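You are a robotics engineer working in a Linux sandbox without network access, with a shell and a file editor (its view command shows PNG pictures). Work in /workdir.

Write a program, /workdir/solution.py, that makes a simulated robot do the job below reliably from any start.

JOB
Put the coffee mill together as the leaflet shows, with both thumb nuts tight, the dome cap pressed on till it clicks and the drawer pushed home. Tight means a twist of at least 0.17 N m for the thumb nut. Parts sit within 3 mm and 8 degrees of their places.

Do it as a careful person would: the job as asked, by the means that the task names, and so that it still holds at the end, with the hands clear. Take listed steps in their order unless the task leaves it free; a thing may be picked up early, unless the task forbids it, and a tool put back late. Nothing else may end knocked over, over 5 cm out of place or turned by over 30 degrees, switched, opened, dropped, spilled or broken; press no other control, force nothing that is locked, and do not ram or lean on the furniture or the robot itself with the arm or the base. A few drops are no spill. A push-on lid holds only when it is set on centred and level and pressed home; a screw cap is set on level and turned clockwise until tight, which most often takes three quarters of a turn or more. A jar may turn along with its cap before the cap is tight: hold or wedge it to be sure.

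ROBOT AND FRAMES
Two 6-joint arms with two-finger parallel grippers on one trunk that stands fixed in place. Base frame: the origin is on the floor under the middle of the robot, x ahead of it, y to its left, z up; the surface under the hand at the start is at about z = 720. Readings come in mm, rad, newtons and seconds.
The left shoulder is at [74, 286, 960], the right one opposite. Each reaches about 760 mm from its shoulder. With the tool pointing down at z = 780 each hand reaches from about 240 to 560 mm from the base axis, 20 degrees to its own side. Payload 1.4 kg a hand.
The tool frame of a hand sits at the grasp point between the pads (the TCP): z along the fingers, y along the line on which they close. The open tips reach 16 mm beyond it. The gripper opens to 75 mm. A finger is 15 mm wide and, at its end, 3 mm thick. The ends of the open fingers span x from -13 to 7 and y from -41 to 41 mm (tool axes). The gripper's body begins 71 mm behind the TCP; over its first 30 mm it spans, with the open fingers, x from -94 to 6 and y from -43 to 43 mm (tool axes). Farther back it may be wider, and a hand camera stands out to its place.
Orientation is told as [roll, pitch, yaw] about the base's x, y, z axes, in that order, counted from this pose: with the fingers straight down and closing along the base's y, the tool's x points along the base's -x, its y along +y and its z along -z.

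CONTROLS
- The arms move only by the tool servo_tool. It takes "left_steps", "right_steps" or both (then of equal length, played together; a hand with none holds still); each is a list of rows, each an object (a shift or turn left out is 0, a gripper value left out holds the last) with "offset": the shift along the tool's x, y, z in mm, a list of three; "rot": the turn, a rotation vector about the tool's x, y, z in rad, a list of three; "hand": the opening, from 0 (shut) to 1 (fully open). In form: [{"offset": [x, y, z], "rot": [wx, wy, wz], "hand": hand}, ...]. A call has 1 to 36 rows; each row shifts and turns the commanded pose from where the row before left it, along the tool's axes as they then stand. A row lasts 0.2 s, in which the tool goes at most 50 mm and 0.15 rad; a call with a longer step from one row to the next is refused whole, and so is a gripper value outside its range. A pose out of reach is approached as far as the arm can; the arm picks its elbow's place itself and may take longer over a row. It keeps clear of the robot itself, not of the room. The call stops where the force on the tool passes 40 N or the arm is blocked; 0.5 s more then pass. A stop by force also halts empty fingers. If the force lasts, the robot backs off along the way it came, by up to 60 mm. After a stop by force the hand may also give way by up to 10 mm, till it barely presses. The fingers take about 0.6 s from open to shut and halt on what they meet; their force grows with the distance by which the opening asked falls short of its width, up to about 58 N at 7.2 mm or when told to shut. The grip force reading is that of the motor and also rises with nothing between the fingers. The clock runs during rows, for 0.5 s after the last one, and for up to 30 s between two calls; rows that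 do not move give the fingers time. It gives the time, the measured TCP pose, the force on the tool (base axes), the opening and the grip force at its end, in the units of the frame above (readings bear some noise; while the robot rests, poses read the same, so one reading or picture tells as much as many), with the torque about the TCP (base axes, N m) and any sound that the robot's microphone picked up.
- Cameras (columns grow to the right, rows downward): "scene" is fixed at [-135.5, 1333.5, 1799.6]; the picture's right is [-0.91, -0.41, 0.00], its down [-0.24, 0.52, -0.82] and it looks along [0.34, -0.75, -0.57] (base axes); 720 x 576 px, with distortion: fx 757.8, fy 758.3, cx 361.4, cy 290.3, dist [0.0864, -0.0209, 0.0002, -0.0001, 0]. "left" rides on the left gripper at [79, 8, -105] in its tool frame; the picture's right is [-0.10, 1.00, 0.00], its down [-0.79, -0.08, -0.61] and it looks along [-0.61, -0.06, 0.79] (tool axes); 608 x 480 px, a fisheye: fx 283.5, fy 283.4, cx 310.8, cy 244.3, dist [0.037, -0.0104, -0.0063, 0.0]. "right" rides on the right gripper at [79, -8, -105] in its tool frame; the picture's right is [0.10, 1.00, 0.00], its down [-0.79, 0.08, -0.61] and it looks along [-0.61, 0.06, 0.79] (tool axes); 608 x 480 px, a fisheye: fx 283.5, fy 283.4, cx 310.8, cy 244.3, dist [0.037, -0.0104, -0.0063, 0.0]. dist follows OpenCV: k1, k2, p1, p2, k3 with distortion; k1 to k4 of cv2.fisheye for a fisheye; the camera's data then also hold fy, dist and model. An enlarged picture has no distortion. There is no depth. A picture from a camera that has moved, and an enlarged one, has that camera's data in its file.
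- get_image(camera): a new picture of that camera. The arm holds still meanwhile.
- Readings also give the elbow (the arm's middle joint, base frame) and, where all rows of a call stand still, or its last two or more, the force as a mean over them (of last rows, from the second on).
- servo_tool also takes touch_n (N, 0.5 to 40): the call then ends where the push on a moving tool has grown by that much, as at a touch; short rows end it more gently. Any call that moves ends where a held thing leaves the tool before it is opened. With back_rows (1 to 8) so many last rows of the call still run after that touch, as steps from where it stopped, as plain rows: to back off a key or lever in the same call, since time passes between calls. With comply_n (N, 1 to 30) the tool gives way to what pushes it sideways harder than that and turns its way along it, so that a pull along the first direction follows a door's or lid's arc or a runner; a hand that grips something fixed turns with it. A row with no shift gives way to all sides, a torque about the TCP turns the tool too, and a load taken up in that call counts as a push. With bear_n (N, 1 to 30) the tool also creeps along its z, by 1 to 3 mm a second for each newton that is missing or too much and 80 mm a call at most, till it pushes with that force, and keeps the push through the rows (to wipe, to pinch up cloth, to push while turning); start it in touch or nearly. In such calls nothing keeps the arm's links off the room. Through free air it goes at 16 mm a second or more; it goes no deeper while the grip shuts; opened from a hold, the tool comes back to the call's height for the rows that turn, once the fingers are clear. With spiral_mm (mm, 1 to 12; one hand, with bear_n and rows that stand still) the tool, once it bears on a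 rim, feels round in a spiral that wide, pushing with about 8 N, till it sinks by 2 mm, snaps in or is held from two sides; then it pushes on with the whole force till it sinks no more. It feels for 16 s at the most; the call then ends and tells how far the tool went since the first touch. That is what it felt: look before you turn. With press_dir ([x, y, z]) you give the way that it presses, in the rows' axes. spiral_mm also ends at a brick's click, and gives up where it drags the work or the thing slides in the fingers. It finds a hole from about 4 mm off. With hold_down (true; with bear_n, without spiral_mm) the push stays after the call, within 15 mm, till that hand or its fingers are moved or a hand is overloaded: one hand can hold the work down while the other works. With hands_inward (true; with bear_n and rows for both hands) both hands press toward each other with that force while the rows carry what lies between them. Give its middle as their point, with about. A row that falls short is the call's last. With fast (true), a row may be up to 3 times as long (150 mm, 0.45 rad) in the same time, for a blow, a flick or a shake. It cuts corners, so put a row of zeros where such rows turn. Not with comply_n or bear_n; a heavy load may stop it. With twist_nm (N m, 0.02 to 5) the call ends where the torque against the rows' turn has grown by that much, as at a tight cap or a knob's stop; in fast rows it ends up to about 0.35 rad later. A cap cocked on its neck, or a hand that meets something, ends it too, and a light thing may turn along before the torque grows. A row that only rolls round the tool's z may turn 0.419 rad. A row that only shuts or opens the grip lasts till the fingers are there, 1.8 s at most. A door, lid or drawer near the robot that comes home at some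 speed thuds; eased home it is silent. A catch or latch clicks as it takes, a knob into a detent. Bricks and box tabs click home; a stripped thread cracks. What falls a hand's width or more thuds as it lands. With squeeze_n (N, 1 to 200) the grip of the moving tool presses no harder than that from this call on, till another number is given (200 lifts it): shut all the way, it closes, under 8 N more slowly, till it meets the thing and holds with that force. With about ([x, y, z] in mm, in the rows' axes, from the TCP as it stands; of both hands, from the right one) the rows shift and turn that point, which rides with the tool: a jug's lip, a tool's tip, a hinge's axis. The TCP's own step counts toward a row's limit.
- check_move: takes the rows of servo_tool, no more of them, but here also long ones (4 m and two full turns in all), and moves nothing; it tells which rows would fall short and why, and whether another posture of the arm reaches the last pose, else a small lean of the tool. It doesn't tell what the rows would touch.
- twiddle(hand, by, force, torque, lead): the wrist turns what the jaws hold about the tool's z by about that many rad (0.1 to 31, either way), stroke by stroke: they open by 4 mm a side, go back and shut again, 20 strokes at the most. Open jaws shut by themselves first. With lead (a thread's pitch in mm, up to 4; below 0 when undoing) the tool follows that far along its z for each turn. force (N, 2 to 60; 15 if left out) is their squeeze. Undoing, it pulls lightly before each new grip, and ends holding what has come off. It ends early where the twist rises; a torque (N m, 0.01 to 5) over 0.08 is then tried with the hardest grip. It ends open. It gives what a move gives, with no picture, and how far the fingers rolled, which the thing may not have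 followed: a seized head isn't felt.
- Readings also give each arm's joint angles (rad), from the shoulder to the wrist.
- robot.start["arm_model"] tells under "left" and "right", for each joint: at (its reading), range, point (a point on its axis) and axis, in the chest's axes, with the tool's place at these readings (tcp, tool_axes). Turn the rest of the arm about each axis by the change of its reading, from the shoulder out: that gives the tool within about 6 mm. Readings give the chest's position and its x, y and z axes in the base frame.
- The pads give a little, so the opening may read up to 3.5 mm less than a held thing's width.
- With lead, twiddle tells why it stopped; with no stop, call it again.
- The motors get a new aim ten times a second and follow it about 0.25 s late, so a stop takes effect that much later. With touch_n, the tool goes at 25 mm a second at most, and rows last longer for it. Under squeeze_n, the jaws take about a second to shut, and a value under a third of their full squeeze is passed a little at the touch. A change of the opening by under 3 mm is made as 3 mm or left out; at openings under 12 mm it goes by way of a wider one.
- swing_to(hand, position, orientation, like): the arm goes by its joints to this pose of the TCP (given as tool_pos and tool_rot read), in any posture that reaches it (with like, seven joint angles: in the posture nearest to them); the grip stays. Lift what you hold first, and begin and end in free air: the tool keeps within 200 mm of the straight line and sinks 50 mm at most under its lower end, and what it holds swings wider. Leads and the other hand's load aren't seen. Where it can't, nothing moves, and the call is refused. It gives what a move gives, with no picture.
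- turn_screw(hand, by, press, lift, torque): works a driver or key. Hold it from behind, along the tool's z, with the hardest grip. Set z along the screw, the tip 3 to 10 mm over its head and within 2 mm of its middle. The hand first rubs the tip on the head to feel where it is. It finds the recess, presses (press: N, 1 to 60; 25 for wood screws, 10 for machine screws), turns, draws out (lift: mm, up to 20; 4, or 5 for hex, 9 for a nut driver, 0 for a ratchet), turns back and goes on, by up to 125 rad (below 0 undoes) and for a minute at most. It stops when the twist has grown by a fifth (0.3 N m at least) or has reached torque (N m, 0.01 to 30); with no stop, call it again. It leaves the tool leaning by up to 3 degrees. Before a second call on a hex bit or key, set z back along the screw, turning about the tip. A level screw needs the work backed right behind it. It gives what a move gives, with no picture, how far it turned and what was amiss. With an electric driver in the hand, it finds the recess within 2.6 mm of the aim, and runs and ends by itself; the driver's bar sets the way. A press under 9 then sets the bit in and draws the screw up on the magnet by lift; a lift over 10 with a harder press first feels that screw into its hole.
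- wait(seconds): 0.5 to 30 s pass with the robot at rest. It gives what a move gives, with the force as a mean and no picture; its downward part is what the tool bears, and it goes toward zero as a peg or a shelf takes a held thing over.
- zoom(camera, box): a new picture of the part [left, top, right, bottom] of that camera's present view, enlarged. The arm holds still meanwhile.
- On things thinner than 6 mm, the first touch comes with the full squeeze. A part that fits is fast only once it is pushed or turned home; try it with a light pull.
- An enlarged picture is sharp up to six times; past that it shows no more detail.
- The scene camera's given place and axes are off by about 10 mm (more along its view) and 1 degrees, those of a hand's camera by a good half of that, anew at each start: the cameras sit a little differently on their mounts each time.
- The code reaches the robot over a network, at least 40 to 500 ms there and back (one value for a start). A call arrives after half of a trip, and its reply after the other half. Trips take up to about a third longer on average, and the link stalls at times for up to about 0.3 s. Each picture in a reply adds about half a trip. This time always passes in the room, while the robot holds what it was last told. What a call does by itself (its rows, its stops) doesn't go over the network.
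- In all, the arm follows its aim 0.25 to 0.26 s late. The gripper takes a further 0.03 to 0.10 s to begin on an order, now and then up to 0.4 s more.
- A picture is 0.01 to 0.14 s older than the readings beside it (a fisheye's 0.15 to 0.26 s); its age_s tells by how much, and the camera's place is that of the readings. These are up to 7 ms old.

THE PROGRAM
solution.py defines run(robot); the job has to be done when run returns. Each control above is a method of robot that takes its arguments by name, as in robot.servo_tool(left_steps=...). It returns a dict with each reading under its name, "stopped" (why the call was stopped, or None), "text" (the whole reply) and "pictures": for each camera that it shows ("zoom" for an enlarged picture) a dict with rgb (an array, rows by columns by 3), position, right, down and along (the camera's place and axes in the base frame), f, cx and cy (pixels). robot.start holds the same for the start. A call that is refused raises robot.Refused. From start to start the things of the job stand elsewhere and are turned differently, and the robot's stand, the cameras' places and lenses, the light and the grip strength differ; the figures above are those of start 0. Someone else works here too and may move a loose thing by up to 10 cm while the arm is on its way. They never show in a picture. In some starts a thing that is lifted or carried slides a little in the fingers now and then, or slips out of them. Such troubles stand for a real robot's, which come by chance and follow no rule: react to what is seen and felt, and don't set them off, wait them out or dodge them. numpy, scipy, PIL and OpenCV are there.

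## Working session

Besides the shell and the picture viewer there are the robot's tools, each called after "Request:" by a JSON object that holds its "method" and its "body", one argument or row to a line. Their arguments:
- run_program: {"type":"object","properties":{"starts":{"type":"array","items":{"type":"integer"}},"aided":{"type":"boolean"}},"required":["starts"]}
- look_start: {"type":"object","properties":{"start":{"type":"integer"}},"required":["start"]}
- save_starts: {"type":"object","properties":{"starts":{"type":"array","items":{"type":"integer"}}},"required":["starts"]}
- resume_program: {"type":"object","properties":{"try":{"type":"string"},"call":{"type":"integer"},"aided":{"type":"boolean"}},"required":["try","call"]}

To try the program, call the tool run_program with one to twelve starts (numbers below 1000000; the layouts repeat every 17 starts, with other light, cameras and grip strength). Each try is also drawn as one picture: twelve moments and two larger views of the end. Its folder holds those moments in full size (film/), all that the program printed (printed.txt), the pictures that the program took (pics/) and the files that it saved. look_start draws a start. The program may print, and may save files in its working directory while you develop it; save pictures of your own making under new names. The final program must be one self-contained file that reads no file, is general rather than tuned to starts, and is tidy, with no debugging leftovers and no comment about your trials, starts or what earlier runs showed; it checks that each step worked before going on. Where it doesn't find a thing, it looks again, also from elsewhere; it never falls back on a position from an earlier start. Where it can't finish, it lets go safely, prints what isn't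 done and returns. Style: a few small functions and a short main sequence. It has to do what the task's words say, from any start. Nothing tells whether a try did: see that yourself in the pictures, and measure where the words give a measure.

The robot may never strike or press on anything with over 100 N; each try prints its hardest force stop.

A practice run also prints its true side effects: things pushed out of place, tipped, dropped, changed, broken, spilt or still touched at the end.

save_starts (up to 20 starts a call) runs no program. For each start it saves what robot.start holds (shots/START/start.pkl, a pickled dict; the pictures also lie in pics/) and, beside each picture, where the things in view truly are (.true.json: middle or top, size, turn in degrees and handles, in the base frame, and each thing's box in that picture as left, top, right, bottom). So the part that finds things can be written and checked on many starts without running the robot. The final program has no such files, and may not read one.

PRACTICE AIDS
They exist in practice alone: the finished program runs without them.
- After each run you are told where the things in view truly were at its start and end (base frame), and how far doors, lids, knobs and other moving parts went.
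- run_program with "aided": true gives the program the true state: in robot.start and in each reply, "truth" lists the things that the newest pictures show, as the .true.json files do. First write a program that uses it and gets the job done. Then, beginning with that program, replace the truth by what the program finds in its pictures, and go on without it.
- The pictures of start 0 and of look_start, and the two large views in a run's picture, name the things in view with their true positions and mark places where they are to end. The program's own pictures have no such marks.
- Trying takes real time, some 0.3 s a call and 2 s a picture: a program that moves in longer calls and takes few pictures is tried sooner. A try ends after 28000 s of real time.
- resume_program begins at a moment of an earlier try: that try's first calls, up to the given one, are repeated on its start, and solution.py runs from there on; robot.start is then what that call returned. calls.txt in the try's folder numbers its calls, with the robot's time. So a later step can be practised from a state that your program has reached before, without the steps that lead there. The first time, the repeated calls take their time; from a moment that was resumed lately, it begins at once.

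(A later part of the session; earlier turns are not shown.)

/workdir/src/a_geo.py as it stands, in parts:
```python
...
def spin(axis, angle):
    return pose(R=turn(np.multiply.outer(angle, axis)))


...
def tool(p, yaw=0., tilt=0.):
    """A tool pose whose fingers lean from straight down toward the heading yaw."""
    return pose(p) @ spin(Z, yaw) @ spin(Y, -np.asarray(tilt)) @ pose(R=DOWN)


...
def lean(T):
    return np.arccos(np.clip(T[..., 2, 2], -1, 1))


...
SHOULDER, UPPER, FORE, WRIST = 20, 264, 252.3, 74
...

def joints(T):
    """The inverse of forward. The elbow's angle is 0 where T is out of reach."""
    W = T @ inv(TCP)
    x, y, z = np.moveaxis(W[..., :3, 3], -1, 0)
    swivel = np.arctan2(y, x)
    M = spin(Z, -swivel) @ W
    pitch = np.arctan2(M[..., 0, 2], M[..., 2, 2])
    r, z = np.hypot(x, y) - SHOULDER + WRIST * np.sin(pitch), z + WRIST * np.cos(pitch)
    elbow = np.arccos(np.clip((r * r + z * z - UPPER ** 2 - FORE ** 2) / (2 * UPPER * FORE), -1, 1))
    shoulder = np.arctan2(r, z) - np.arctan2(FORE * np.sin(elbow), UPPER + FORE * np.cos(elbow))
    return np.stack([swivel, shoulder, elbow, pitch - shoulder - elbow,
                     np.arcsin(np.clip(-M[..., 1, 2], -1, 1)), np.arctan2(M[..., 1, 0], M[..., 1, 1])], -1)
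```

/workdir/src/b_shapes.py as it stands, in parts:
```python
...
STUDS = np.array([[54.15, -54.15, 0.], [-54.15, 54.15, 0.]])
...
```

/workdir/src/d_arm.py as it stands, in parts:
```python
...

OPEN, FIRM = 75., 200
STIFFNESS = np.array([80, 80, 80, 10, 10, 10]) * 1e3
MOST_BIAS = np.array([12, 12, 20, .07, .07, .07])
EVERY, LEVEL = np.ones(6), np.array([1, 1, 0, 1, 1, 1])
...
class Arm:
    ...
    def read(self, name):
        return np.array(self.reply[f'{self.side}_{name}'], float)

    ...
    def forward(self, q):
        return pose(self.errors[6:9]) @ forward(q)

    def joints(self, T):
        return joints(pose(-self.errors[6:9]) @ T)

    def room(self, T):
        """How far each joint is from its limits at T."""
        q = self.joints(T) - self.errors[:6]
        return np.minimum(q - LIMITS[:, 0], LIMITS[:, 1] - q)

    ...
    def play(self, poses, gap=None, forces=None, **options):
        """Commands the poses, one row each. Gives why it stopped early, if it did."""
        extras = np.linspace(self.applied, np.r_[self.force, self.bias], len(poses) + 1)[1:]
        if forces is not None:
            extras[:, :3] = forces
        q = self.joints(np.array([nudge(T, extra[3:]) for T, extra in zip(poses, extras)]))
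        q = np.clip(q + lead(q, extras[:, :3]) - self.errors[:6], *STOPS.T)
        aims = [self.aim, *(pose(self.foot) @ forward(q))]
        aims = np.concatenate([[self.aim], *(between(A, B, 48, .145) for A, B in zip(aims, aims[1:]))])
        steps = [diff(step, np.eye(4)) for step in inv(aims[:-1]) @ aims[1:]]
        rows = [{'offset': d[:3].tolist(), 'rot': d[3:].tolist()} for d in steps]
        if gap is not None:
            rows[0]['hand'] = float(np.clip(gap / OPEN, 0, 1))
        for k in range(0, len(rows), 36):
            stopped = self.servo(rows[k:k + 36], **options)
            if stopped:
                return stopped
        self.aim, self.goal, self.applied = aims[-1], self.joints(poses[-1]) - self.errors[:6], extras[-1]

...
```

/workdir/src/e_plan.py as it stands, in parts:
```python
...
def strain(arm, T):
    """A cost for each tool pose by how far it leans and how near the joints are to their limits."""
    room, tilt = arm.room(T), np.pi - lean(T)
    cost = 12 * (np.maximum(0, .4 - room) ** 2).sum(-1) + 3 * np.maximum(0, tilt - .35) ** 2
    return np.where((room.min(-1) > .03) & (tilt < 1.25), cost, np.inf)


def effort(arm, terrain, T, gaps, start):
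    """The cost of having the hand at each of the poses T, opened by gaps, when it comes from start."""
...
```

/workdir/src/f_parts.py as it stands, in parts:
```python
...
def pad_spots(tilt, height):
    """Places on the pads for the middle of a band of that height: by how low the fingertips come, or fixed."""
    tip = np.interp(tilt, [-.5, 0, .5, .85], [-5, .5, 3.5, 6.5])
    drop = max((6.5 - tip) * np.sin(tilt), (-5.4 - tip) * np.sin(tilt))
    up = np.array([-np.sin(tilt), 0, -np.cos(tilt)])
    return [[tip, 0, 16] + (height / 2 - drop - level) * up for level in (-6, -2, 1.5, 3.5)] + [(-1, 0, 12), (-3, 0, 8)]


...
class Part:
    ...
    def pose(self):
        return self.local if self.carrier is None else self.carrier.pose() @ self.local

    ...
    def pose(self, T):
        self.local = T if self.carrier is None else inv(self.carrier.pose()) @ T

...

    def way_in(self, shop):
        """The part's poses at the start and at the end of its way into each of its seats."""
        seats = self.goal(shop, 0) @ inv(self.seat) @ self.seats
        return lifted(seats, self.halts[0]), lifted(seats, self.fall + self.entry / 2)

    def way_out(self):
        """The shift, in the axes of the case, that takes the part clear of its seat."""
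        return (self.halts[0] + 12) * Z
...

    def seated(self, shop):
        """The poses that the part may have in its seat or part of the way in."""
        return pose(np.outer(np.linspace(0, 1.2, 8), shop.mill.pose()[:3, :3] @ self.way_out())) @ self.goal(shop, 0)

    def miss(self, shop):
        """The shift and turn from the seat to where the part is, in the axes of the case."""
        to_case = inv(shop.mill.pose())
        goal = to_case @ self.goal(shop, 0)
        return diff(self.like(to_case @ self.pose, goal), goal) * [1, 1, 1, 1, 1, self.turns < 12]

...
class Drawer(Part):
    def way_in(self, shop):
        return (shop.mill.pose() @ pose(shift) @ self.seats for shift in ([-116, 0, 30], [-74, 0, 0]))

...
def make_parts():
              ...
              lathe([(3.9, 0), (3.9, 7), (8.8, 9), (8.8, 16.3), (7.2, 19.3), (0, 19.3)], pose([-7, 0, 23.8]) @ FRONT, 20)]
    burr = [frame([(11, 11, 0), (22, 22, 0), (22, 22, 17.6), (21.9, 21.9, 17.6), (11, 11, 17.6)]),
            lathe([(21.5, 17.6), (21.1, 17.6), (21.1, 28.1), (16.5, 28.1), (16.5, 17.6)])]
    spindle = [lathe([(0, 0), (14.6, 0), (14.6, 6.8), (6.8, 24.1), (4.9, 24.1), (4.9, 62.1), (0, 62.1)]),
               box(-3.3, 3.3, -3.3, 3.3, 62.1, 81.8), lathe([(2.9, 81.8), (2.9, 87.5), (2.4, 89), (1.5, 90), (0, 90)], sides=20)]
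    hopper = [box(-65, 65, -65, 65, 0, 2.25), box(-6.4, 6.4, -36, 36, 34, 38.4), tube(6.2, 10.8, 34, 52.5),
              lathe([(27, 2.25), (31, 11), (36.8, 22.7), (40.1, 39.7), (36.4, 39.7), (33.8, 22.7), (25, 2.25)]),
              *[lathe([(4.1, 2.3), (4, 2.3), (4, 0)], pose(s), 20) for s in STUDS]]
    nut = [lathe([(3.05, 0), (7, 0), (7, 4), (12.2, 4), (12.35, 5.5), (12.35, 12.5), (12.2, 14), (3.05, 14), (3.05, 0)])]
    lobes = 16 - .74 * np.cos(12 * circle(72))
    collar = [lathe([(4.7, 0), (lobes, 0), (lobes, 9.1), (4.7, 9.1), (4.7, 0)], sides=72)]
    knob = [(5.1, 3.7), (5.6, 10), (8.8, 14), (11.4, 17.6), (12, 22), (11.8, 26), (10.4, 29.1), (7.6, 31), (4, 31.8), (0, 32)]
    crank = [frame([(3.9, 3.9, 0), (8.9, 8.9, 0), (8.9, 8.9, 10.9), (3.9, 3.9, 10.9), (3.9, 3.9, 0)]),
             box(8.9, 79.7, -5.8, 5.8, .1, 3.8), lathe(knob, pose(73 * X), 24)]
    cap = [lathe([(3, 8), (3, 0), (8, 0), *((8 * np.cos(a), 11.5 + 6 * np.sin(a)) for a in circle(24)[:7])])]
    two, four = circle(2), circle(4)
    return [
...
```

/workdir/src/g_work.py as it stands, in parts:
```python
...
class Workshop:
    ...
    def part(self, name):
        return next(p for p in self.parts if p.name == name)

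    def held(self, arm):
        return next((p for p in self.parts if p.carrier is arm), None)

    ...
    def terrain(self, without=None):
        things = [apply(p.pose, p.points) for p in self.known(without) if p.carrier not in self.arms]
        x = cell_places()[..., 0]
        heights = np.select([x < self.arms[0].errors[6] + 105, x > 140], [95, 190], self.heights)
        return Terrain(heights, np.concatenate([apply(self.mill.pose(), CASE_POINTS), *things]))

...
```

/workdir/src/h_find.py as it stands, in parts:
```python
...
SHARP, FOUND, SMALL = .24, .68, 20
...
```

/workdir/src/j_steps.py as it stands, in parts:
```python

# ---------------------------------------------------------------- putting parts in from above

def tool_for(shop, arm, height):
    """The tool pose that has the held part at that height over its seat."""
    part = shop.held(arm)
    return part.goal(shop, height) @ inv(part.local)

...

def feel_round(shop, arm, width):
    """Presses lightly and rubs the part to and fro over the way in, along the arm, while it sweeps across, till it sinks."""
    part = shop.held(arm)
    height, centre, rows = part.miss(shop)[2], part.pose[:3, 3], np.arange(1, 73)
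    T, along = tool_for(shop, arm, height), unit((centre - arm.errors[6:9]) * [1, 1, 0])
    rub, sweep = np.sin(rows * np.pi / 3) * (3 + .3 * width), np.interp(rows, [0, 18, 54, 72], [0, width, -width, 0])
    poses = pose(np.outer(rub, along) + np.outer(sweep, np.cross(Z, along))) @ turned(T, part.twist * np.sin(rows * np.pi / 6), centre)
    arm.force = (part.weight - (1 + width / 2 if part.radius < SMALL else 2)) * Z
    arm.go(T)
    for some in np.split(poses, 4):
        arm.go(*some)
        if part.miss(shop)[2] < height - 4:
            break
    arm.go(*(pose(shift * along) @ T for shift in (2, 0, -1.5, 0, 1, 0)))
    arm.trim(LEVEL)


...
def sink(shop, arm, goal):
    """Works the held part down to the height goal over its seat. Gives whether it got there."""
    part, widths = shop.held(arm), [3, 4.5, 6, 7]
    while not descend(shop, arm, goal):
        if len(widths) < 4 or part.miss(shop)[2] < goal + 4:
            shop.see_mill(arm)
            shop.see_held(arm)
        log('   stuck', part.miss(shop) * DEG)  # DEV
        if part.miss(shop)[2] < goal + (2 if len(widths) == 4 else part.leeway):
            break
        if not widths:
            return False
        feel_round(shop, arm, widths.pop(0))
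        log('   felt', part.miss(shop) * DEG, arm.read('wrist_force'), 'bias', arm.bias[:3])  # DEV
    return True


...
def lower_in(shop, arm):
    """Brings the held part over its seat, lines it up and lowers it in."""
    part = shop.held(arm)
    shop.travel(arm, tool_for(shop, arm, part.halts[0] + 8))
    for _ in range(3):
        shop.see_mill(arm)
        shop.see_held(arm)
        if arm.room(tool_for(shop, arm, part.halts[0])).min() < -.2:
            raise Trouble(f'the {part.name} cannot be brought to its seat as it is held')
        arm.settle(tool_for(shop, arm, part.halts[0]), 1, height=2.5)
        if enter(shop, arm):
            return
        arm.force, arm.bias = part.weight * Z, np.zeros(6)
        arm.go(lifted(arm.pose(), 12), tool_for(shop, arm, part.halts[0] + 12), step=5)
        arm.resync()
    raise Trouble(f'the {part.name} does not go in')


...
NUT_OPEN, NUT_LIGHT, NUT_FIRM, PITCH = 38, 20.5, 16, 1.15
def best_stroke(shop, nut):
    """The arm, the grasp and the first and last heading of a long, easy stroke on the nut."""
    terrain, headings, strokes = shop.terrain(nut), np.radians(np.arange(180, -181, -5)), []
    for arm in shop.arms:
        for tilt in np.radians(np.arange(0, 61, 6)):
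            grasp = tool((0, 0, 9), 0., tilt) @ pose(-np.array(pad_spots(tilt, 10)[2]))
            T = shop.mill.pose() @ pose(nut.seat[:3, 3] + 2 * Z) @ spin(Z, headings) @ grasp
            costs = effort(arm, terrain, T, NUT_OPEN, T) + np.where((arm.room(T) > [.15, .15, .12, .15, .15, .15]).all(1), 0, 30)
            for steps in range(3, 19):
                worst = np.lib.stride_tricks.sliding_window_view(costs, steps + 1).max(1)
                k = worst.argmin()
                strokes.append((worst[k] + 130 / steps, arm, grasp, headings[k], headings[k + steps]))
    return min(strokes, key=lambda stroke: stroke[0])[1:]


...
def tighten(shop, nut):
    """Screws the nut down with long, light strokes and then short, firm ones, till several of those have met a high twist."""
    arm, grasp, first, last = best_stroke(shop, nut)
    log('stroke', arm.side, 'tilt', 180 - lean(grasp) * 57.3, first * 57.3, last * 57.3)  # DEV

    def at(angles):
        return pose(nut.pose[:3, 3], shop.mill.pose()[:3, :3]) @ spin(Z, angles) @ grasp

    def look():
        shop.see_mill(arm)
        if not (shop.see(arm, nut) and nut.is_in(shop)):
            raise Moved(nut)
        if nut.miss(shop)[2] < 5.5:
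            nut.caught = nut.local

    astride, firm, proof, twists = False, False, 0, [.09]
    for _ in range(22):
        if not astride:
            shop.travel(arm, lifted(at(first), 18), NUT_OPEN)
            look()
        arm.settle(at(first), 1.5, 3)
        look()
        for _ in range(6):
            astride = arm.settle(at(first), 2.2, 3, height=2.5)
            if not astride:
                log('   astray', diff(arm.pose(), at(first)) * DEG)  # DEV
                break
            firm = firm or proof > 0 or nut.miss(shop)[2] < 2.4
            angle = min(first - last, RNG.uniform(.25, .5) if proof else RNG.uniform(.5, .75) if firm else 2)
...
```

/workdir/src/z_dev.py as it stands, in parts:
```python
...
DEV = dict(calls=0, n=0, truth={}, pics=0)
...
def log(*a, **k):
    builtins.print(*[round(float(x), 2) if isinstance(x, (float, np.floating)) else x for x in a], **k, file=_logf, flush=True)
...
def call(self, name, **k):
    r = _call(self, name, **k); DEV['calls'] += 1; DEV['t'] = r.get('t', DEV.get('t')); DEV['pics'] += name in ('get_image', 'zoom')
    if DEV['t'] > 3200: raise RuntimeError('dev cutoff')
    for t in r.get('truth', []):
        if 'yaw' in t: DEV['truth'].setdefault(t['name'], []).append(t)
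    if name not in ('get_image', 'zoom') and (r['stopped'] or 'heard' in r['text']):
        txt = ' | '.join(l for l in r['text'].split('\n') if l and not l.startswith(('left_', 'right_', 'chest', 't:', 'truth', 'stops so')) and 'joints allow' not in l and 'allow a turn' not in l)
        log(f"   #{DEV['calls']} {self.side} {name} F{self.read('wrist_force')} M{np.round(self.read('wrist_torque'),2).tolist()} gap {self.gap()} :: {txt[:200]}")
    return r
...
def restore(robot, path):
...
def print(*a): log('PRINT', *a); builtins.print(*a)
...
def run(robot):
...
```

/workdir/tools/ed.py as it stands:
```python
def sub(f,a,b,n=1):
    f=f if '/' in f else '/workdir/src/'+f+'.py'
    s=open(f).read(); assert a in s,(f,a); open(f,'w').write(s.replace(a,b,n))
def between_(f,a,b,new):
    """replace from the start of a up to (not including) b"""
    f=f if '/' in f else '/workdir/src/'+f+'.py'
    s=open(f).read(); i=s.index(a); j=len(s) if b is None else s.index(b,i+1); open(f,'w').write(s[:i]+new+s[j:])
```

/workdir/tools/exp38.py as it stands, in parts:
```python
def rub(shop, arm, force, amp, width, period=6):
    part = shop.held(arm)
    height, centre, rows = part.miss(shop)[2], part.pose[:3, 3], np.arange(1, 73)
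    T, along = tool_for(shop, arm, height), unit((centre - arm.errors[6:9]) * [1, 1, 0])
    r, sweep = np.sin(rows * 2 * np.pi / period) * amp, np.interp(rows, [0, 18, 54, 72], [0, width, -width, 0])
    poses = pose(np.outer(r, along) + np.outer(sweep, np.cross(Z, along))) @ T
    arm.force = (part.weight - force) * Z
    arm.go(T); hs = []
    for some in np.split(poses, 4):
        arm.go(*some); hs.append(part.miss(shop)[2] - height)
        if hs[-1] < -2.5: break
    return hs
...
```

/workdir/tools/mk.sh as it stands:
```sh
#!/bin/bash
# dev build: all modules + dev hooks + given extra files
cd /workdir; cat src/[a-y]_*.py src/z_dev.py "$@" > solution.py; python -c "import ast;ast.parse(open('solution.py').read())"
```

```bash
cd /workdir; cat > /tmp/e.py <<'EOF'
exec(open('/workdir/tools/ed.py').read())
# 1. feeling
sub('j_steps','def feel_round(shop, arm, width):','def feel_round(shop, arm, width, force):')
sub('j_steps','np.sin(rows * np.pi / 3) * (3 + .3 * width)','np.sin(rows * np.pi / 3) * (10 - 3 * force)')
sub('j_steps','(part.weight - (1 + width / 2 if part.radius < SMALL else 2)) * Z','(part.weight - force) * Z')
sub('j_steps','part, widths = shop.held(arm), [3, 4.5, 6, 7]','part, searches = shop.held(arm), list(SEARCHES)')
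sub('j_steps','''        if len(widths) < 4 or part.miss(shop)[2] < goal + 4:''','''        first = len(searches) == len(SEARCHES)
        if not first or part.miss(shop)[2] < goal + 4:''')
sub('j_steps','(2 if len(widths) == 4 else part.leeway)','(2 if first else part.leeway)')
sub('j_steps','if not widths:','if not searches:')
sub('j_steps','feel_round(shop, arm, widths.pop(0))','feel_round(shop, arm, *searches.pop(0))')
sub('j_steps','''from above

def tool_for''','''from above

SEARCHES = (3, 2), (3, 1), (4.5, 2), (4.5, 1.3), (6, 2)


def tool_for''')
# 2. nut model
sub('f_parts','(12.2, 4), (12.35, 5.5), (12.35, 12.5), (12.2, 14)','(12.45, 4), (12.6, 5.5), (12.6, 12.5), (12.45, 14)')
# 3. elbow
sub('a_geo','''def joints(T):
    """The inverse of forward. The elbow's angle is 0 where T is out of reach."""''','''def joints(T, bend=0.):
    """The inverse of forward. The elbow bends by at least so much, and the tool falls short of what lies beyond."""''')
sub('a_geo','/ (2 * UPPER * FORE), -1, 1))','/ (2 * UPPER * FORE), -1, np.cos(bend)))')
sub('d_arm','''    def joints(self, T):
        return joints(pose(-self.errors[6:9]) @ T)''','''    def joints(self, T, bend=0.):
        return joints(pose(-self.errors[6:9]) @ T, bend)''')
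sub('d_arm','for T, extra in zip(poses, extras)]))','for T, extra in zip(poses, extras)]), BEND + self.errors[2])')
sub('d_arm','OPEN, FIRM = 75., 200\n','OPEN, FIRM = 75., 200\nBEND = .4  # with a straighter elbow, the friction in the joints reads as a large force\n')
sub('j_steps','.min() < -.2:','.min() < -.08:')
# 4. planning
sub('e_plan','cost = 12 * (np.maximum(0, .4 - room) ** 2).sum(-1)','cost = np.maximum(0, .4 - room) ** 2 @ [12, 12, 40, 12, 12, 12]')
sub('f_parts','''    def seated(self, shop):
        return np.r_[super().seated''','''    def way_in(self, shop):
        """It allows for a spindle that is turned a little more or less than it seemed."""
        start, end = super().way_in(shop)
        return start @ spin(Z, .2), end @ spin(Z, -.2)

    def seated(self, shop):
        return np.r_[super().seated''')
EOF
cp -r src /tmp/src_before; python /tmp/e.py; export OMP_NUM_THREADS=1; ls runs | grep '^037'; (python tools/plans.py runs/037_start{86,57,103,69}/cp_found.pkl > /tmp/p1.txt 2>&1 &  python tools/plans.py runs/037_start{51,52,53,54}/cp_found.pkl > /tmp/p2.txt 2>&1; wait); head -c 4000 /tmp/p1.txt /tmp/p2.txt
```

```text
037_start103
037_start51
037_start52
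037_start53
037_start54
037_start55
037_start57
037_start58
037_start64
037_start66
037_start69
037_start86
==> /tmp/p1.txt <==
037_start86 drawer [aside bush 5] l6 | bush l3 | burr r2 | spindle l0 | hopper l3 | nut r2 (r t60 90..35) | nut r1 (l t24 10..-80) | collar r4 | crank l8>lean0 l6 aim10 aim10 | cap r3 60s
037_start57 drawer l2 | bush l4 | burr r3 | spindle r1 | hopper l4 | nut r2 (r t60 85..35) | nut l1 (l t24 10..-80) | collar l4 | crank r8 aim10 aim11 | cap r3 15s
037_start103 drawer [aside bush 5] l6 | bush l4 | burr r2 | spindle l0 | hopper l3 | nut r2 (r t60 90..35) | nut r2 (l t24 10..-80) | collar r4 | crank r10 aim10 aim10 | cap r4 41s
037_start69 drawer [aside bush 5] l6 | bush l3 | burr r2 | spindle l0 | hopper l3 | nut r2 (r t60 90..35) | nut r2 (l t24 10..-80) | collar r4 | crank r10 aim10 aim10 | cap r4 42s

==> /tmp/p2.txt <==
037_start51 drawer [aside nut 2] l2 | bush r4 | burr r6 | spindle l8>lean0 l1 | hopper r4 | nut r2 (r t60 85..35) | nut r1 (l t24 10..-80) | collar r1 | crank r8>lean0 r7 aim10 aim10 | cap r2 81s
037_start52 drawer [aside bush 5] l6 | bush l4 | burr r2 | spindle l0 | hopper l3 | nut r2 (r t60 90..35) | nut r2 (l t24 10..-80) | collar l5 | crank r10 aim10 aim10 | cap r4 39s
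037_start53 drawer [aside bush 5] l1>lean0 r1 | bush l4 | burr r2 | spindle r1 | hopper l3 | nut UNKNOWN | nut l2 (l t24 10..-80) | collar r2 | crank r9>lean0 r8 aim10 aim11 | cap r3 59s
037_start54 drawer l1>lean0 r1 | bush r6 | burr r3 | spindle r2 | hopper r6 | nut r4 (r t60 70..30) | nut r2 (l t36 20..-70) | collar r4 | crank r13>lean0 r8 aim10 aim11 | cap r4 36s
```

```bash
cd /workdir; cat > /tmp/t.py <<'EOF'
exec(open('/workdir/tools/lib.py').read())
np.set_printoptions(precision=2,linewidth=200)
for s in (86,57,54):
    shop = restore(None, f'/workdir/runs/037_start{s}/cp_4hopper.pkl')
    nut = shop.parts[5]; terrain=shop.terrain(nut); arm=shop.arms[0]
    print(s, shop.mill.pose()[:3,3], arm.errors[6:9])
    H=np.arange(100,0,-10)
    print('     ',H)
    for tilt in np.radians([48,54,60,66]):
        grasp = tool((0, 0, 9), 0., tilt) @ pose(-np.array(pad_spots(tilt, 10)[2]))
        T = shop.mill.pose() @ pose(STUDS[0] + 6 * Z) @ spin(Z, np.radians(H)) @ grasp
        print(round(tilt*57.3), 'elbow', arm.room(T)[:,2]+.44, 'cost', effort(arm,terrain,T,NUT_OPEN,T).round(0))
EOF
OMP_NUM_THREADS=1 python /tmp/t.py | head -c 4000
```

```text
86 [ 1.   -0.75  2.61] [-453.42 -334.5   158.19]
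      [100  90  80  70  60  50  40  30  20  10]
48 elbow [-0.02  0.53  0.84  1.03  1.16  1.25  1.3   1.32  1.31  1.26] cost [inf  9.  2.  2.  2.  2.  3. inf inf inf]
54 elbow [-0.02  0.66  0.96  1.16  1.29  1.38  1.43  1.45  1.44  1.4 ] cost [inf  5.  3.  3.  3.  3.  3. inf inf inf]
60 elbow [-0.02  0.76  1.07  1.27  1.4   1.49  1.44  1.42  1.43  1.48] cost [inf  3.  3.  3.  3.  3.  3. inf inf inf]
66 elbow [-0.02  0.85  1.16  1.36  1.49  1.41  1.35  1.33  1.34  1.39] cost [inf  4.  4.  4.  4.  4.  4. inf inf inf]
57 [ 4.05  1.26 -0.21] [-468.98 -335.29  161.4 ]
      [100  90  80  70  60  50  40  30  20  10]
48 elbow [-0.02 -0.02  0.59  0.84  1.    1.1   1.16  1.18  1.17  1.13] cost [inf inf  7.  2.  2.  2.  3. inf inf inf]
54 elbow [-0.02  0.29  0.75  0.99  1.15  1.25  1.31  1.33  1.32  1.28] cost [inf inf  3.  2.  2.  2.  3. inf inf inf]
60 elbow [-0.02  0.47  0.88  1.12  1.27  1.37  1.43  1.46  1.45  1.4 ] cost [inf 14.  3.  3.  3.  3.  4. inf inf inf]
66 elbow [-0.02  0.6   0.99  1.22  1.37  1.47  1.46  1.44  1.45  1.49] cost [inf  8.  4.  4.  4.  4.  4. inf inf inf]
54 [ 2.84 -0.14  0.76] [-533.31 -280.78  160.95]
      [100  90  80  70  60  50  40  30  20  10]
48 elbow [0.   0.   0.   0.24 0.62 0.8  0.91 0.97 0.99 0.96] cost [inf inf inf inf  6.  2.  2.  5. inf inf]
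54 elbow [0.   0.   0.   0.54 0.82 0.99 1.09 1.14 1.16 1.13] cost [inf inf inf 10.  3.  3.  3.  6. inf inf]
60 elbow [0.   0.   0.07 0.73 0.97 1.13 1.22 1.28 1.29 1.27] cost [inf inf inf  4.  3.  3.  3.  6. inf inf]
66 elbow [0.   0.   0.42 0.86 1.09 1.23 1.33 1.38 1.4  1.37] cost [inf inf inf  4.  4.  4.  4.  7. inf inf]
```

```bash
cd /workdir; cat > /tmp/e.py <<'EOF'
exec(open('/workdir/tools/ed.py').read())
sub('j_steps','[.15, .15, .12, .15, .15, .15]','[.15, .15, .42, .15, .15, .15]')
sub('j_steps','''    arm, grasp, first, last = best_stroke(shop, nut)
    log('stroke', arm.side, 'tilt', 180 - lean(grasp) * 57.3, first * 57.3, last * 57.3)  # DEV

''','')
sub('j_steps','''        if not astride:
            shop.travel''','''        if not astride:
            arm, grasp, first, last = best_stroke(shop, nut)
            log('stroke', arm.side, 'tilt', 180 - lean(grasp) * 57.3, first * 57.3, last * 57.3)  # DEV
            shop.travel''')
sub('z_dev',"DEV['t'] > 3200","DEV['t'] > 4500")
EOF
python /tmp/e.py; sed -n '/^def tighten/,/^# ---/p' src/j_steps.py | head -30; grep -h -E "stroke |astray|PRINT|CHECKPOINT [56]nut" runs/037_start57/log.txt | head -c 2500
```

```text
def tighten(shop, nut):
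    """Screws the nut down with long, light strokes and then short, firm ones, till several of those have met a high twist."""
    def at(angles):
        return pose(nut.pose[:3, 3], shop.mill.pose()[:3, :3]) @ spin(Z, angles) @ grasp

    def look():
        shop.see_mill(arm)
        if not (shop.see(arm, nut) and nut.is_in(shop)):
            raise Moved(nut)
        if nut.miss(shop)[2] < 5.5:
            nut.caught = nut.local

    astride, firm, proof, twists = False, False, 0, [.09]
    for _ in range(22):
        if not astride:
            arm, grasp, first, last = best_stroke(shop, nut)
            log('stroke', arm.side, 'tilt', 180 - lean(grasp) * 57.3, first * 57.3, last * 57.3)  # DEV
            shop.travel(arm, lifted(at(first), 18), NUT_OPEN)
            look()
        arm.settle(at(first), 1.5, 3)
        look()
        for _ in range(6):
            astride = arm.settle(at(first), 2.2, 3, height=2.5)
            if not astride:
                log('   astray', diff(arm.pose(), at(first)) * DEG)  # DEV
                break
            firm = firm or proof > 0 or nut.miss(shop)[2] < 2.4
            angle = min(first - last, RNG.uniform(.25, .5) if proof else RNG.uniform(.5, .75) if firm else 2)
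            twist, stopped = stroke(arm, at(np.linspace(first, first - angle, 2 + int(angle / (.08 if firm else .13)))), firm)
            rise = twist - min(.13, np.median(twists))
PRINT Trying again: the drawer does not go in.
PRINT Trying again: the hand met something.
PRINT Trying again: the nut does not go in.
stroke right tilt 59.99 90.01 35.0
   astray [ 1.1  2.3  3.4  0.2 -0.5  0.3]
   astray [-2.3 -0.4 -5.6  0.1  0.6 -0. ]
CHECKPOINT 5nut 1076 pics 222 t 2215.7 cpu 140.83
PRINT Trying again: the nut does not go in.
stroke left tilt 23.99 45.0 -45.0
PRINT Trying again: the nut is not down.
stroke left tilt 23.99 15.0 -75.01
CHECKPOINT 6nut 1478 pics 303 t 3197.7 cpu 178.85
PRINT CRASH RuntimeError: dev cutoff
```

```bash
cd /workdir; : > /tmp/m.py; tools/mk.sh /tmp/m.py; mkdir -p old/v9; cp src/*.py old/v9/
```

```text
(no output)
```

Request:
{"method": "run_program", "body": {
  "starts": [119,120,121,122,123,127,128,130,132,133,134,135]
}}

```text
start 119: the program ran to its end; ended at 2146 s after 1119 calls; force stops 0; side effects: none; picture: runs/039_start119/film.png
truly, at the start (base frame, mm): brass bush middle [350.0, -19.0, 725.0], turned 41.0 degrees; ring burr middle [621.0, -308.0, 743.0], turned -40.0 degrees; burr spindle middle [305.0, -208.0, 737.0], turned -100.0 degrees; bean hopper middle [421.0, 147.0, 758.0], turned -101.0 degrees; notched collar middle [422.0, -378.0, 732.0], turned -152.0 degrees; mill crank middle [316.0, -240.0, 735.0], turned -77.0 degrees; grounds drawer middle [402.0, 364.0, 751.0], turned 22.0 degrees; thumb nut middle [543.0, -114.0, 739.0], turned -180.0 degrees; thumb nut middle [517.0, -252.0, 739.0], turned 61.0 degrees; dome cap middle [572.0, -164.0, 740.0], turned -60.0 degrees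; coffee mill case middle [535.0, -15.0, 777.0], turned -90.0 degrees; mill board middle [500.0, -15.0, 726.0], turned -90.0 degrees
truly, at the end (base frame, mm): ring burr middle [537.0, -16.0, 802.0], turned 0.0 degrees; burr spindle middle [538.0, -15.0, 843.0], turned 90.0 degrees; bean hopper middle [538.0, -15.0, 832.0], turned -89.0 degrees; notched collar middle [538.0, -15.0, 864.0], turned -58.0 degrees; mill crank middle [538.0, -55.0, 881.0], turned -90.0 degrees; grounds drawer middle [518.0, -17.0, 762.0], turned -89.0 degrees; thumb nut middle [592.0, -69.0, 816.0], turned 115.0 degrees; thumb nut middle [483.0, 38.0, 816.0], turned 87.0 degrees; dome cap middle [538.0, -16.0, 889.0], turned -43.0 degrees; teal gym shorts middle [609.0, -524.0, 754.0], its own corners (two of the hem, then the upper outer ends) [[563.0, -514.0, 721.0], [572.0, -643.0, 721.0], [676.0, -643.0, 725.0], [702.0, -494.0, 722.0]], the middle of its top edge [629.0, -600.0, 721.0], 18% lying open
Trying again: the hand does not get round the spindle.
The coffee mill is put together.

start 120: the program ran to its end; ended at 1631 s after 1029 calls; force stops 0; side effects: none; picture: runs/039_start120/film.png
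truly, at the start (base frame, mm): brass bush middle [407.0, 49.0, 737.0], turned 86.0 degrees; ring burr middle [533.0, -280.0, 746.0], turned 29.0 degrees; burr spindle middle [352.0, -196.0, 765.0], turned 103.0 degrees; bean hopper middle [465.0, 198.0, 758.0], turned -90.0 degrees; notched collar middle [338.0, -281.0, 724.0], turned 56.0 degrees; mill crank middle [381.0, -101.0, 747.0], turned -29.0 degrees; grounds drawer middle [490.0, 433.0, 749.0], turned 53.0 degrees; thumb nut middle [560.0, -72.0, 739.0], turned 101.0 degrees; thumb nut middle [523.0, -117.0, 739.0], turned 30.0 degrees; dome cap middle [395.0, -211.0, 740.0], turned -56.0 degrees; coffee mill case middle [535.0, 35.0, 777.0], turned -90.0 degrees; mill board middle [500.0, 35.0, 726.0], turned -90.0 degrees
truly, at the end (base frame, mm): burr spindle middle [537.0, 35.0, 843.0], turned 89.0 degrees; bean hopper middle [538.0, 35.0, 832.0], turned -89.0 degrees; mill crank middle [536.0, -5.0, 881.0], turned -92.0 degrees; grounds drawer middle [518.0, 35.0, 762.0], turned -90.0 degrees; thumb nut middle [483.0, 89.0, 816.0], turned 36.0 degrees; thumb nut middle [592.0, -19.0, 816.0], turned -16.0 degrees; teal gym shorts middle [609.0, -474.0, 754.0], its own corners (two of the hem, then the upper outer ends) [[563.0, -464.0, 721.0], [572.0, -593.0, 721.0], [676.0, -593.0, 725.0], [702.0, -444.0, 722.0]], the middle of its top edge [629.0, -550.0, 721.0], 18% lying open
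The coffee mill is put together.

start 121: the program ran to its end; ended at 2085 s after 1284 calls; force stops 0; side effects: none; picture: runs/039_start121/film.png
truly, at the start (base frame, mm): brass bush middle [434.0, -24.0, 737.0], turned -85.0 degrees; ring burr middle [475.0, -334.0, 742.0], turned -175.0 degrees; burr spindle middle [531.0, -160.0, 777.0], turned -127.0 degrees; bean hopper middle [465.0, 198.0, 758.0], turned -90.0 degrees; notched collar middle [388.0, -323.0, 733.0], turned 50.0 degrees; mill crank middle [439.0, -195.0, 747.0], turned 64.0 degrees; grounds drawer middle [513.0, 393.0, 754.0], turned 160.0 degrees; thumb nut middle [379.0, -173.0, 729.0], turned 170.0 degrees; thumb nut middle [545.0, -99.0, 739.0], turned 42.0 degrees; dome cap middle [547.0, -214.0, 740.0], turned -117.0 degrees; coffee mill case middle [535.0, 35.0, 777.0], turned -90.0 degrees; mill board middle [500.0, 35.0, 726.0], turned -90.0 degrees
truly, at the end (base frame, mm): burr spindle middle [537.0, 35.0, 843.0], turned -89.0 degrees; bean hopper middle [538.0, 36.0, 832.0], turned -89.0 degrees; notched collar middle [537.0, 35.0, 864.0], turned -180.0 degrees; mill crank middle [538.0, -4.0, 881.0], turned -88.0 degrees; grounds drawer middle [518.0, 36.0, 762.0], turned -90.0 degrees; thumb nut middle [483.0, 89.0, 816.0], turned -178.0 degrees; thumb nut middle [592.0, -18.0, 816.0], turned 2.0 degrees; dome cap middle [537.0, 35.0, 889.0], turned 177.0 degrees; teal gym shorts middle [609.0, -474.0, 753.0], its own corners (two of the hem, then the upper outer ends) [[563.0, -464.0, 721.0], [572.0, -593.0, 721.0], [676.0, -593.0, 725.0], [702.0, -444.0, 722.0]], the middle of its top edge [629.0, -550.0, 721.0], 18% lying open
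Trying again: the hopper is not where it was.
Trying again: the case is not where it was.
Trying again: the case is not where it was.
The coffee mill is put together.

start 122: the program ran to its end; ended at 1825 s after 1170 calls; force stops 0; side effects: none; picture: runs/039_start122/film.png
truly, at the start (base frame, mm): brass bush middle [441.0, -89.0, 737.0], turned -54.0 degrees; ring burr middle [570.0, -383.0, 742.0], turned -18.0 degrees; burr spindle middle [550.0, -149.0, 777.0], turned -99.0 degrees; bean hopper middle [515.0, 148.0, 758.0], turned -90.0 degrees; notched collar middle [460.0, -446.0, 724.0], turned -7.0 degrees; mill crank middle [422.0, -237.0, 732.0], turned -87.0 degrees; grounds drawer middle [467.0, 376.0, 749.0], turned 155.0 degrees; thumb nut middle [500.0, -271.0, 739.0], turned 4.0 degrees; thumb nut middle [386.0, -191.0, 727.0], turned -59.0 degrees; dome cap middle [479.0, -198.0, 740.0], turned 102.0 degrees; mill board middle [550.0, -15.0, 726.0], turned -90.0 degrees; coffee mill case middle [585.0, -15.0, 777.0], turned -90.0 degrees
truly, at the end (base frame, mm): ring burr middle [588.0, -15.0, 802.0], turned 90.0 degrees; burr spindle middle [588.0, -15.0, 843.0], turned -89.0 degrees; bean hopper middle [588.0, -15.0, 832.0], turned -90.0 degrees; notched collar middle [588.0, -15.0, 864.0], turned -31.0 degrees; mill crank middle [588.0, -54.0, 881.0], turned -89.0 degrees; grounds drawer middle [569.0, -14.0, 762.0], turned -90.0 degrees; thumb nut middle [534.0, 39.0, 816.0], turned -76.0 degrees; thumb nut middle [643.0, -69.0, 816.0], turned -15.0 degrees; dome cap middle [587.0, -16.0, 889.0], turned 173.0 degrees; teal gym shorts middle [659.0, -524.0, 754.0], its own corners (two of the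 hem, then the upper outer ends) [[613.0, -514.0, 721.0], [622.0, -643.0, 721.0], [726.0, -643.0, 725.0], [752.0, -494.0, 722.0]], the middle of its top edge [679.0, -600.0, 721.0], 18% lying open
Trying again: the nut is not where it was.
The coffee mill is put together.

start 123: the program ran to its end; ended at 1864 s after 1195 calls; force stops 0; side effects: none; picture: runs/039_start123/film.png
truly, at the start (base frame, mm): brass bush middle [396.0, -42.0, 737.0], turned -170.0 degrees; ring burr middle [598.0, -329.0, 746.0], turned 125.0 degrees; burr spindle middle [407.0, -252.0, 777.0], turned -62.0 degrees; bean hopper middle [465.0, 148.0, 758.0], turned -90.0 degrees; notched collar middle [414.0, -446.0, 724.0], turned -27.0 degrees; mill crank middle [371.0, -186.0, 744.0], turned 26.0 degrees; grounds drawer middle [367.0, 333.0, 750.0], turned -75.0 degrees; thumb nut middle [340.0, -271.0, 727.0], turned 33.0 degrees; thumb nut middle [536.0, -147.0, 739.0], turned -152.0 degrees; dome cap middle [472.0, -267.0, 740.0], turned -90.0 degrees; coffee mill case middle [535.0, -15.0, 777.0], turned -90.0 degrees; mill board middle [500.0, -15.0, 726.0], turned -90.0 degrees
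truly, at the end (base frame, mm): ring burr middle [536.0, -15.0, 802.0], turned -180.0 degrees; burr spindle middle [537.0, -16.0, 843.0], turned -87.0 degrees; bean hopper middle [538.0, -15.0, 832.0], turned -90.0 degrees; notched collar middle [537.0, -16.0, 864.0], turned -59.0 degrees; mill crank middle [538.0, -55.0, 882.0], turned -88.0 degrees; grounds drawer middle [517.0, -15.0, 762.0], turned -90.0 degrees; thumb nut middle [482.0, 39.0, 816.0], turned -26.0 degrees; thumb nut middle [591.0, -69.0, 816.0], turned -165.0 degrees; dome cap middle [537.0, -16.0, 889.0], turned -157.0 degrees; teal gym shorts middle [609.0, -524.0, 754.0], its own corners (two of the hem, then the upper outer ends) [[563.0, -514.0, 721.0], [572.0, -643.0, 721.0], [676.0, -643.0, 725.0], [702.0, -494.0, 722.0]], the middle of its top edge [629.0, -600.0, 721.0], 18% lying open
The coffee mill is put together.

start 127: the program ran to its end; ended at 1675 s after 1039 calls; force stops 0; side effects: none; picture: runs/039_start127/film.png
truly, at the start (base frame, mm): brass bush middle [424.0, -104.0, 728.0], turned 86.0 degrees; ring burr middle [643.0, -355.0, 746.0], turned 12.0 degrees; burr spindle middle [615.0, -203.0, 777.0], turned -79.0 degrees; bean hopper middle [515.0, 98.0, 758.0], turned -90.0 degrees; notched collar middle [366.0, -411.0, 724.0], turned -132.0 degrees; mill crank middle [378.0, -285.0, 735.0], turned -105.0 degrees; grounds drawer middle [421.0, 264.0, 752.0], turned 118.0 degrees; thumb nut middle [465.0, -239.0, 739.0], turned -17.0 degrees; thumb nut middle [560.0, -200.0, 739.0], turned -135.0 degrees; dome cap middle [477.0, -312.0, 740.0], turned -82.0 degrees; coffee mill case middle [585.0, -65.0, 777.0], turned -90.0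 degrees; mill board middle [550.0, -65.0, 726.0], turned -90.0 degrees
truly, at the end (base frame, mm): ring burr middle [587.0, -66.0, 802.0], turned 0.0 degrees; burr spindle middle [588.0, -65.0, 843.0], turned -91.0 degrees; bean hopper middle [588.0, -65.0, 832.0], turned -90.0 degrees; notched collar middle [587.0, -65.0, 864.0], turned -149.0 degrees; mill crank middle [586.0, -104.0, 882.0], turned -91.0 degrees; grounds drawer middle [567.0, -65.0, 762.0], turned -89.0 degrees; thumb nut middle [642.0, -119.0, 816.0], turned -13.0 degrees; thumb nut middle [534.0, -12.0, 816.0], turned 179.0 degrees; dome cap middle [587.0, -65.0, 889.0], turned -122.0 degrees; teal gym shorts middle [659.0, -574.0, 754.0], its own corners (two of the hem, then the upper outer ends) [[613.0, -564.0, 721.0], [622.0, -693.0, 721.0], [726.0, -693.0, 725.0], [752.0, -544.0, 722.0]], the middle of its top edge [679.0, -650.0, 721.0], 18% lying open
The coffee mill is put together.

start 128: the program ran to its end; ended at 1848 s after 1171 calls; force stops 0; side effects: none; picture: runs/039_start128/film.png
truly, at the start (base frame, mm): brass bush middle [329.0, 23.0, 725.0], turned 71.0 degrees; ring burr middle [555.0, -381.0, 743.0], turned 12.0 degrees; burr spindle middle [472.0, -166.0, 777.0], turned -127.0 degrees; bean hopper middle [465.0, 148.0, 758.0], turned -90.0 degrees; notched collar middle [322.0, -435.0, 724.0], turned 46.0 degrees; mill crank middle [364.0, -248.0, 735.0], turned -93.0 degrees; grounds drawer middle [421.0, 371.0, 750.0], turned -140.0 degrees; thumb nut middle [419.0, -243.0, 739.0], turned 159.0 degrees; thumb nut middle [544.0, -176.0, 739.0], turned 89.0 degrees; dome cap middle [472.0, -267.0, 740.0], turned -90.0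 degrees; coffee mill case middle [535.0, -15.0, 777.0], turned -90.0 degrees; mill board middle [500.0, -15.0, 726.0], turned -90.0 degrees
truly, at the end (base frame, mm): ring burr middle [537.0, -16.0, 802.0], turned 90.0 degrees; burr spindle middle [536.0, -16.0, 843.0], turned -91.0 degrees; bean hopper middle [536.0, -16.0, 832.0], turned -89.0 degrees; notched collar middle [536.0, -17.0, 864.0], turned 1.0 degrees; mill crank middle [535.0, -56.0, 881.0], turned -92.0 degrees; grounds drawer middle [517.0, -15.0, 762.0], turned -90.0 degrees; thumb nut middle [482.0, 38.0, 816.0], turned -177.0 degrees; thumb nut middle [590.0, -70.0, 816.0], turned 96.0 degrees; dome cap middle [536.0, -17.0, 889.0], turned 42.0 degrees; teal gym shorts middle [608.0, -524.0, 753.0], its own corners (two of the hem, then the upper outer ends) [[563.0, -514.0, 721.0], [572.0, -644.0, 721.0], [677.0, -642.0, 726.0], [702.0, -494.0, 722.0]], the middle of its top edge [629.0, -600.0, 721.0], 18% lying open
The coffee mill is put together.

start 130: the program ran to its end; ended at 2197 s after 1394 calls; force stops 0; side effects: none; picture: runs/039_start130/film.png
truly, at the start (base frame, mm): brass bush middle [440.0, -83.0, 737.0], turned -167.0 degrees; ring burr middle [528.0, -386.0, 746.0], turned -124.0 degrees; burr spindle middle [371.0, -218.0, 765.0], turned -175.0 degrees; bean hopper middle [465.0, 98.0, 758.0], turned -90.0 degrees; notched collar middle [430.0, -428.0, 732.0], turned -105.0 degrees; mill crank middle [553.0, -273.0, 747.0], turned 112.0 degrees; grounds drawer middle [408.0, 296.0, 753.0], turned -146.0 degrees; thumb nut middle [401.0, -285.0, 739.0], turned -133.0 degrees; thumb nut middle [328.0, -252.0, 727.0], turned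 -174.0 degrees; dome cap middle [501.0, -159.0, 740.0], turned -88.0 degrees; coffee mill case middle [535.0, -65.0, 777.0], turned -90.0 degrees; mill board middle [500.0, -65.0, 726.0], turned -90.0 degrees
truly, at the end (base frame, mm): ring burr middle [535.0, -65.0, 802.0], turned -90.0 degrees; burr spindle middle [537.0, -65.0, 843.0], turned -91.0 degrees; bean hopper middle [537.0, -65.0, 832.0], turned -89.0 degrees; notched collar middle [537.0, -66.0, 864.0], turned 5.0 degrees; mill crank middle [536.0, -104.0, 881.0], turned -91.0 degrees; grounds drawer middle [516.0, -67.0, 762.0], turned -90.0 degrees; thumb nut middle [590.0, -119.0, 816.0], turned -97.0 degrees; thumb nut middle [482.0, -12.0, 816.0], turned 121.0 degrees; dome cap middle [537.0, -66.0, 889.0], turned -146.0 degrees; teal gym shorts middle [609.0, -574.0, 754.0], its own corners (two of the hem, then the upper outer ends) [[563.0, -564.0, 721.0], [572.0, -693.0, 721.0], [676.0, -693.0, 725.0], [702.0, -544.0, 722.0]], the middle of its top edge [629.0, -650.0, 721.0], 18% lying open
Trying again: the cap is not where it was.
Trying again: the cap does not go in.
The coffee mill is put together.

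start 132: the program ran to its end; ended at 1968 s after 1075 calls; force stops 0; side effects: none; picture: runs/039_start132/film.png
truly, at the start (base frame, mm): brass bush middle [403.0, -95.0, 737.0], turned 25.0 degrees; ring burr middle [609.0, -296.0, 746.0], turned -146.0 degrees; burr spindle middle [566.0, -206.0, 777.0], turned -173.0 degrees; bean hopper middle [465.0, 148.0, 758.0], turned -90.0 degrees; notched collar middle [275.0, -319.0, 724.0], turned 130.0 degrees; mill crank middle [372.0, -219.0, 737.0], turned -102.0 degrees; grounds drawer middle [427.0, 347.0, 753.0], turned 107.0 degrees; thumb nut middle [524.0, -139.0, 739.0], turned 87.0 degrees; thumb nut middle [524.0, -285.0, 739.0], turned 172.0 degrees; dome cap middle [478.0, -207.0, 740.0], turned 97.0 degrees; coffee mill case middle [535.0, -15.0, 777.0], turned -90.0 degrees; mill board middle [500.0, -15.0, 726.0], turned -90.0 degrees
truly, at the end (base frame, mm): burr spindle middle [537.0, -15.0, 843.0], turned -179.0 degrees; bean hopper middle [537.0, -14.0, 832.0], turned -89.0 degrees; notched collar middle [537.0, -15.0, 864.0], turned -154.0 degrees; mill crank middle [537.0, -54.0, 881.0], turned -89.0 degrees; grounds drawer middle [517.0, -14.0, 762.0], turned -90.0 degrees; thumb nut middle [591.0, -69.0, 816.0], turned 80.0 degrees; thumb nut middle [482.0, 38.0, 816.0], turned 172.0 degrees; dome cap middle [537.0, -15.0, 889.0], turned -160.0 degrees; teal gym shorts middle [609.0, -524.0, 754.0], its own corners (two of the hem, then the upper outer ends) [[563.0, -514.0, 721.0], [572.0, -643.0, 721.0], [676.0, -643.0, 725.0], [702.0, -494.0, 722.0]], the middle of its top edge [629.0, -600.0, 721.0], 18% lying open
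Trying again: the nut is not where it was.
The coffee mill is put together.

start 133: the program ran to its end; ended at 1947 s after 1135 calls; force stops 0; side effects: none; picture: runs/039_start133/film.png
truly, at the start (base frame, mm): brass bush middle [451.0, -59.0, 737.0], turned 77.0 degrees; ring burr middle [608.0, -274.0, 746.0], turned 164.0 degrees; burr spindle middle [502.0, -172.0, 777.0], turned 20.0 degrees; bean hopper middle [515.0, 198.0, 758.0], turned -90.0 degrees; notched collar middle [368.0, -348.0, 724.0], turned -55.0 degrees; mill crank middle [395.0, -232.0, 735.0], turned 45.0 degrees; grounds drawer middle [446.0, 419.0, 751.0], turned 44.0 degrees; thumb nut middle [425.0, -115.0, 727.0], turned -80.0 degrees; thumb nut middle [614.0, -160.0, 739.0], turned -123.0 degrees; dome cap middle [569.0, -179.0, 740.0], turned -41.0 degrees; coffee mill case middle [585.0, 35.0, 777.0], turned -90.0 degrees; mill board middle [550.0, 35.0, 726.0], turned -90.0 degrees
truly, at the end (base frame, mm): ring burr middle [588.0, 35.0, 802.0], turned -180.0 degrees; burr spindle middle [589.0, 35.0, 843.0], turned 91.0 degrees; bean hopper middle [589.0, 35.0, 832.0], turned -90.0 degrees; notched collar middle [589.0, 35.0, 864.0], turned 58.0 degrees; mill crank middle [589.0, -4.0, 882.0], turned -91.0 degrees; grounds drawer middle [569.0, 35.0, 762.0], turned -90.0 degrees; thumb nut middle [534.0, 89.0, 816.0], turned -160.0 degrees; thumb nut middle [643.0, -19.0, 816.0], turned -122.0 degrees; dome cap middle [590.0, 35.0, 889.0], turned -85.0 degrees; teal gym shorts middle [659.0, -474.0, 754.0], its own corners (two of the hem, then the upper outer ends) [[613.0, -464.0, 721.0], [622.0, -593.0, 721.0], [726.0, -593.0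, 725.0], [752.0, -444.0, 722.0]], the middle of its top edge [679.0, -550.0, 721.0], 18% lying open
Trying again: the hand met something.
The coffee mill is put together.

start 134: the program ran to its end; ended at 2143 s after 1188 calls; force stops 0; side effects: none; picture: runs/039_start134/film.png
truly, at the start (base frame, mm): brass bush middle [389.0, 48.0, 725.0], turned -119.0 degrees; ring burr middle [609.0, -315.0, 746.0], turned 50.0 degrees; burr spindle middle [607.0, -187.0, 777.0], turned -123.0 degrees; bean hopper middle [430.0, 180.0, 757.0], turned 3.0 degrees; notched collar middle [361.0, -244.0, 724.0], turned 172.0 degrees; mill crank middle [465.0, -153.0, 747.0], turned 173.0 degrees; grounds drawer middle [515.0, 369.0, 754.0], turned 88.0 degrees; thumb nut middle [555.0, -211.0, 739.0], turned -67.0 degrees; thumb nut middle [379.0, -150.0, 727.0], turned -147.0 degrees; dome cap middle [412.0, -196.0, 728.0], turned -54.0 degrees; coffee mill case middle [585.0, 35.0, 777.0], turned -90.0 degrees; mill board middle [550.0, 35.0, 726.0], turned -90.0 degrees
truly, at the end (base frame, mm): ring burr middle [589.0, 34.0, 802.0], turned 91.0 degrees; burr spindle middle [589.0, 35.0, 843.0], turned -91.0 degrees; bean hopper middle [588.0, 35.0, 832.0], turned -89.0 degrees; notched collar middle [588.0, 35.0, 864.0], turned -119.0 degrees; mill crank middle [587.0, -3.0, 882.0], turned -92.0 degrees; grounds drawer middle [570.0, 35.0, 762.0], turned -89.0 degrees; thumb nut middle [534.0, 88.0, 816.0], turned -75.0 degrees; thumb nut middle [644.0, -18.0, 816.0], turned -109.0 degrees; dome cap middle [589.0, 35.0, 889.0], turned -10.0 degrees; teal gym shorts middle [659.0, -474.0, 754.0], its own corners (two of the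 hem, then the upper outer ends) [[613.0, -464.0, 721.0], [622.0, -593.0, 721.0], [726.0, -593.0, 725.0], [752.0, -444.0, 722.0]], the middle of its top edge [679.0, -550.0, 721.0], 18% lying open
Trying again: the hopper is not where it was.
The coffee mill is put together.

start 135: the program ran to its end; ended at 2081 s after 1321 calls; force stops 0; side effects: none; picture: runs/039_start135/film.png
truly, at the start (base frame, mm): brass bush middle [394.0, 57.0, 725.0], turned 53.0 degrees; ring burr middle [516.0, -314.0, 746.0], turned -73.0 degrees; burr spindle middle [454.0, -114.0, 777.0], turned 81.0 degrees; bean hopper middle [515.0, 198.0, 758.0], turned -90.0 degrees; notched collar middle [370.0, -293.0, 724.0], turned 116.0 degrees; mill crank middle [386.0, -190.0, 735.0], turned 36.0 degrees; grounds drawer middle [423.0, 359.0, 751.0], turned -110.0 degrees; thumb nut middle [501.0, -173.0, 739.0], turned 18.0 degrees; thumb nut middle [559.0, -159.0, 739.0], turned -164.0 degrees; dome cap middle [607.0, -57.0, 740.0], turned 64.0 degrees; coffee mill case middle [585.0, 35.0, 777.0], turned -90.0 degrees; mill board middle [550.0, 35.0, 726.0], turned -90.0 degrees
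truly, at the end (base frame, mm): ring burr middle [590.0, 34.0, 802.0], turned -90.0 degrees; burr spindle middle [589.0, 35.0, 843.0], turned 90.0 degrees; bean hopper middle [589.0, 36.0, 832.0], turned -89.0 degrees; notched collar middle [589.0, 35.0, 864.0], turned -149.0 degrees; mill crank middle [589.0, -4.0, 881.0], turned -89.0 degrees; grounds drawer middle [570.0, 35.0, 762.0], turned -89.0 degrees; thumb nut middle [535.0, 89.0, 816.0], turned 40.0 degrees; thumb nut middle [644.0, -18.0, 816.0], turned 144.0 degrees; dome cap middle [589.0, 34.0, 889.0], turned 23.0 degrees; teal gym shorts middle [659.0, -474.0, 754.0], its own corners (two of the hem, then the upper outer ends) [[613.0, -464.0, 721.0], [622.0, -593.0, 721.0], [726.0, -593.0, 725.0], [752.0, -444.0, 722.0]], the middle of its top edge [679.0, -550.0, 721.0], 18% lying open
Trying again: the bush is not where it was.
The coffee mill is put together.
```

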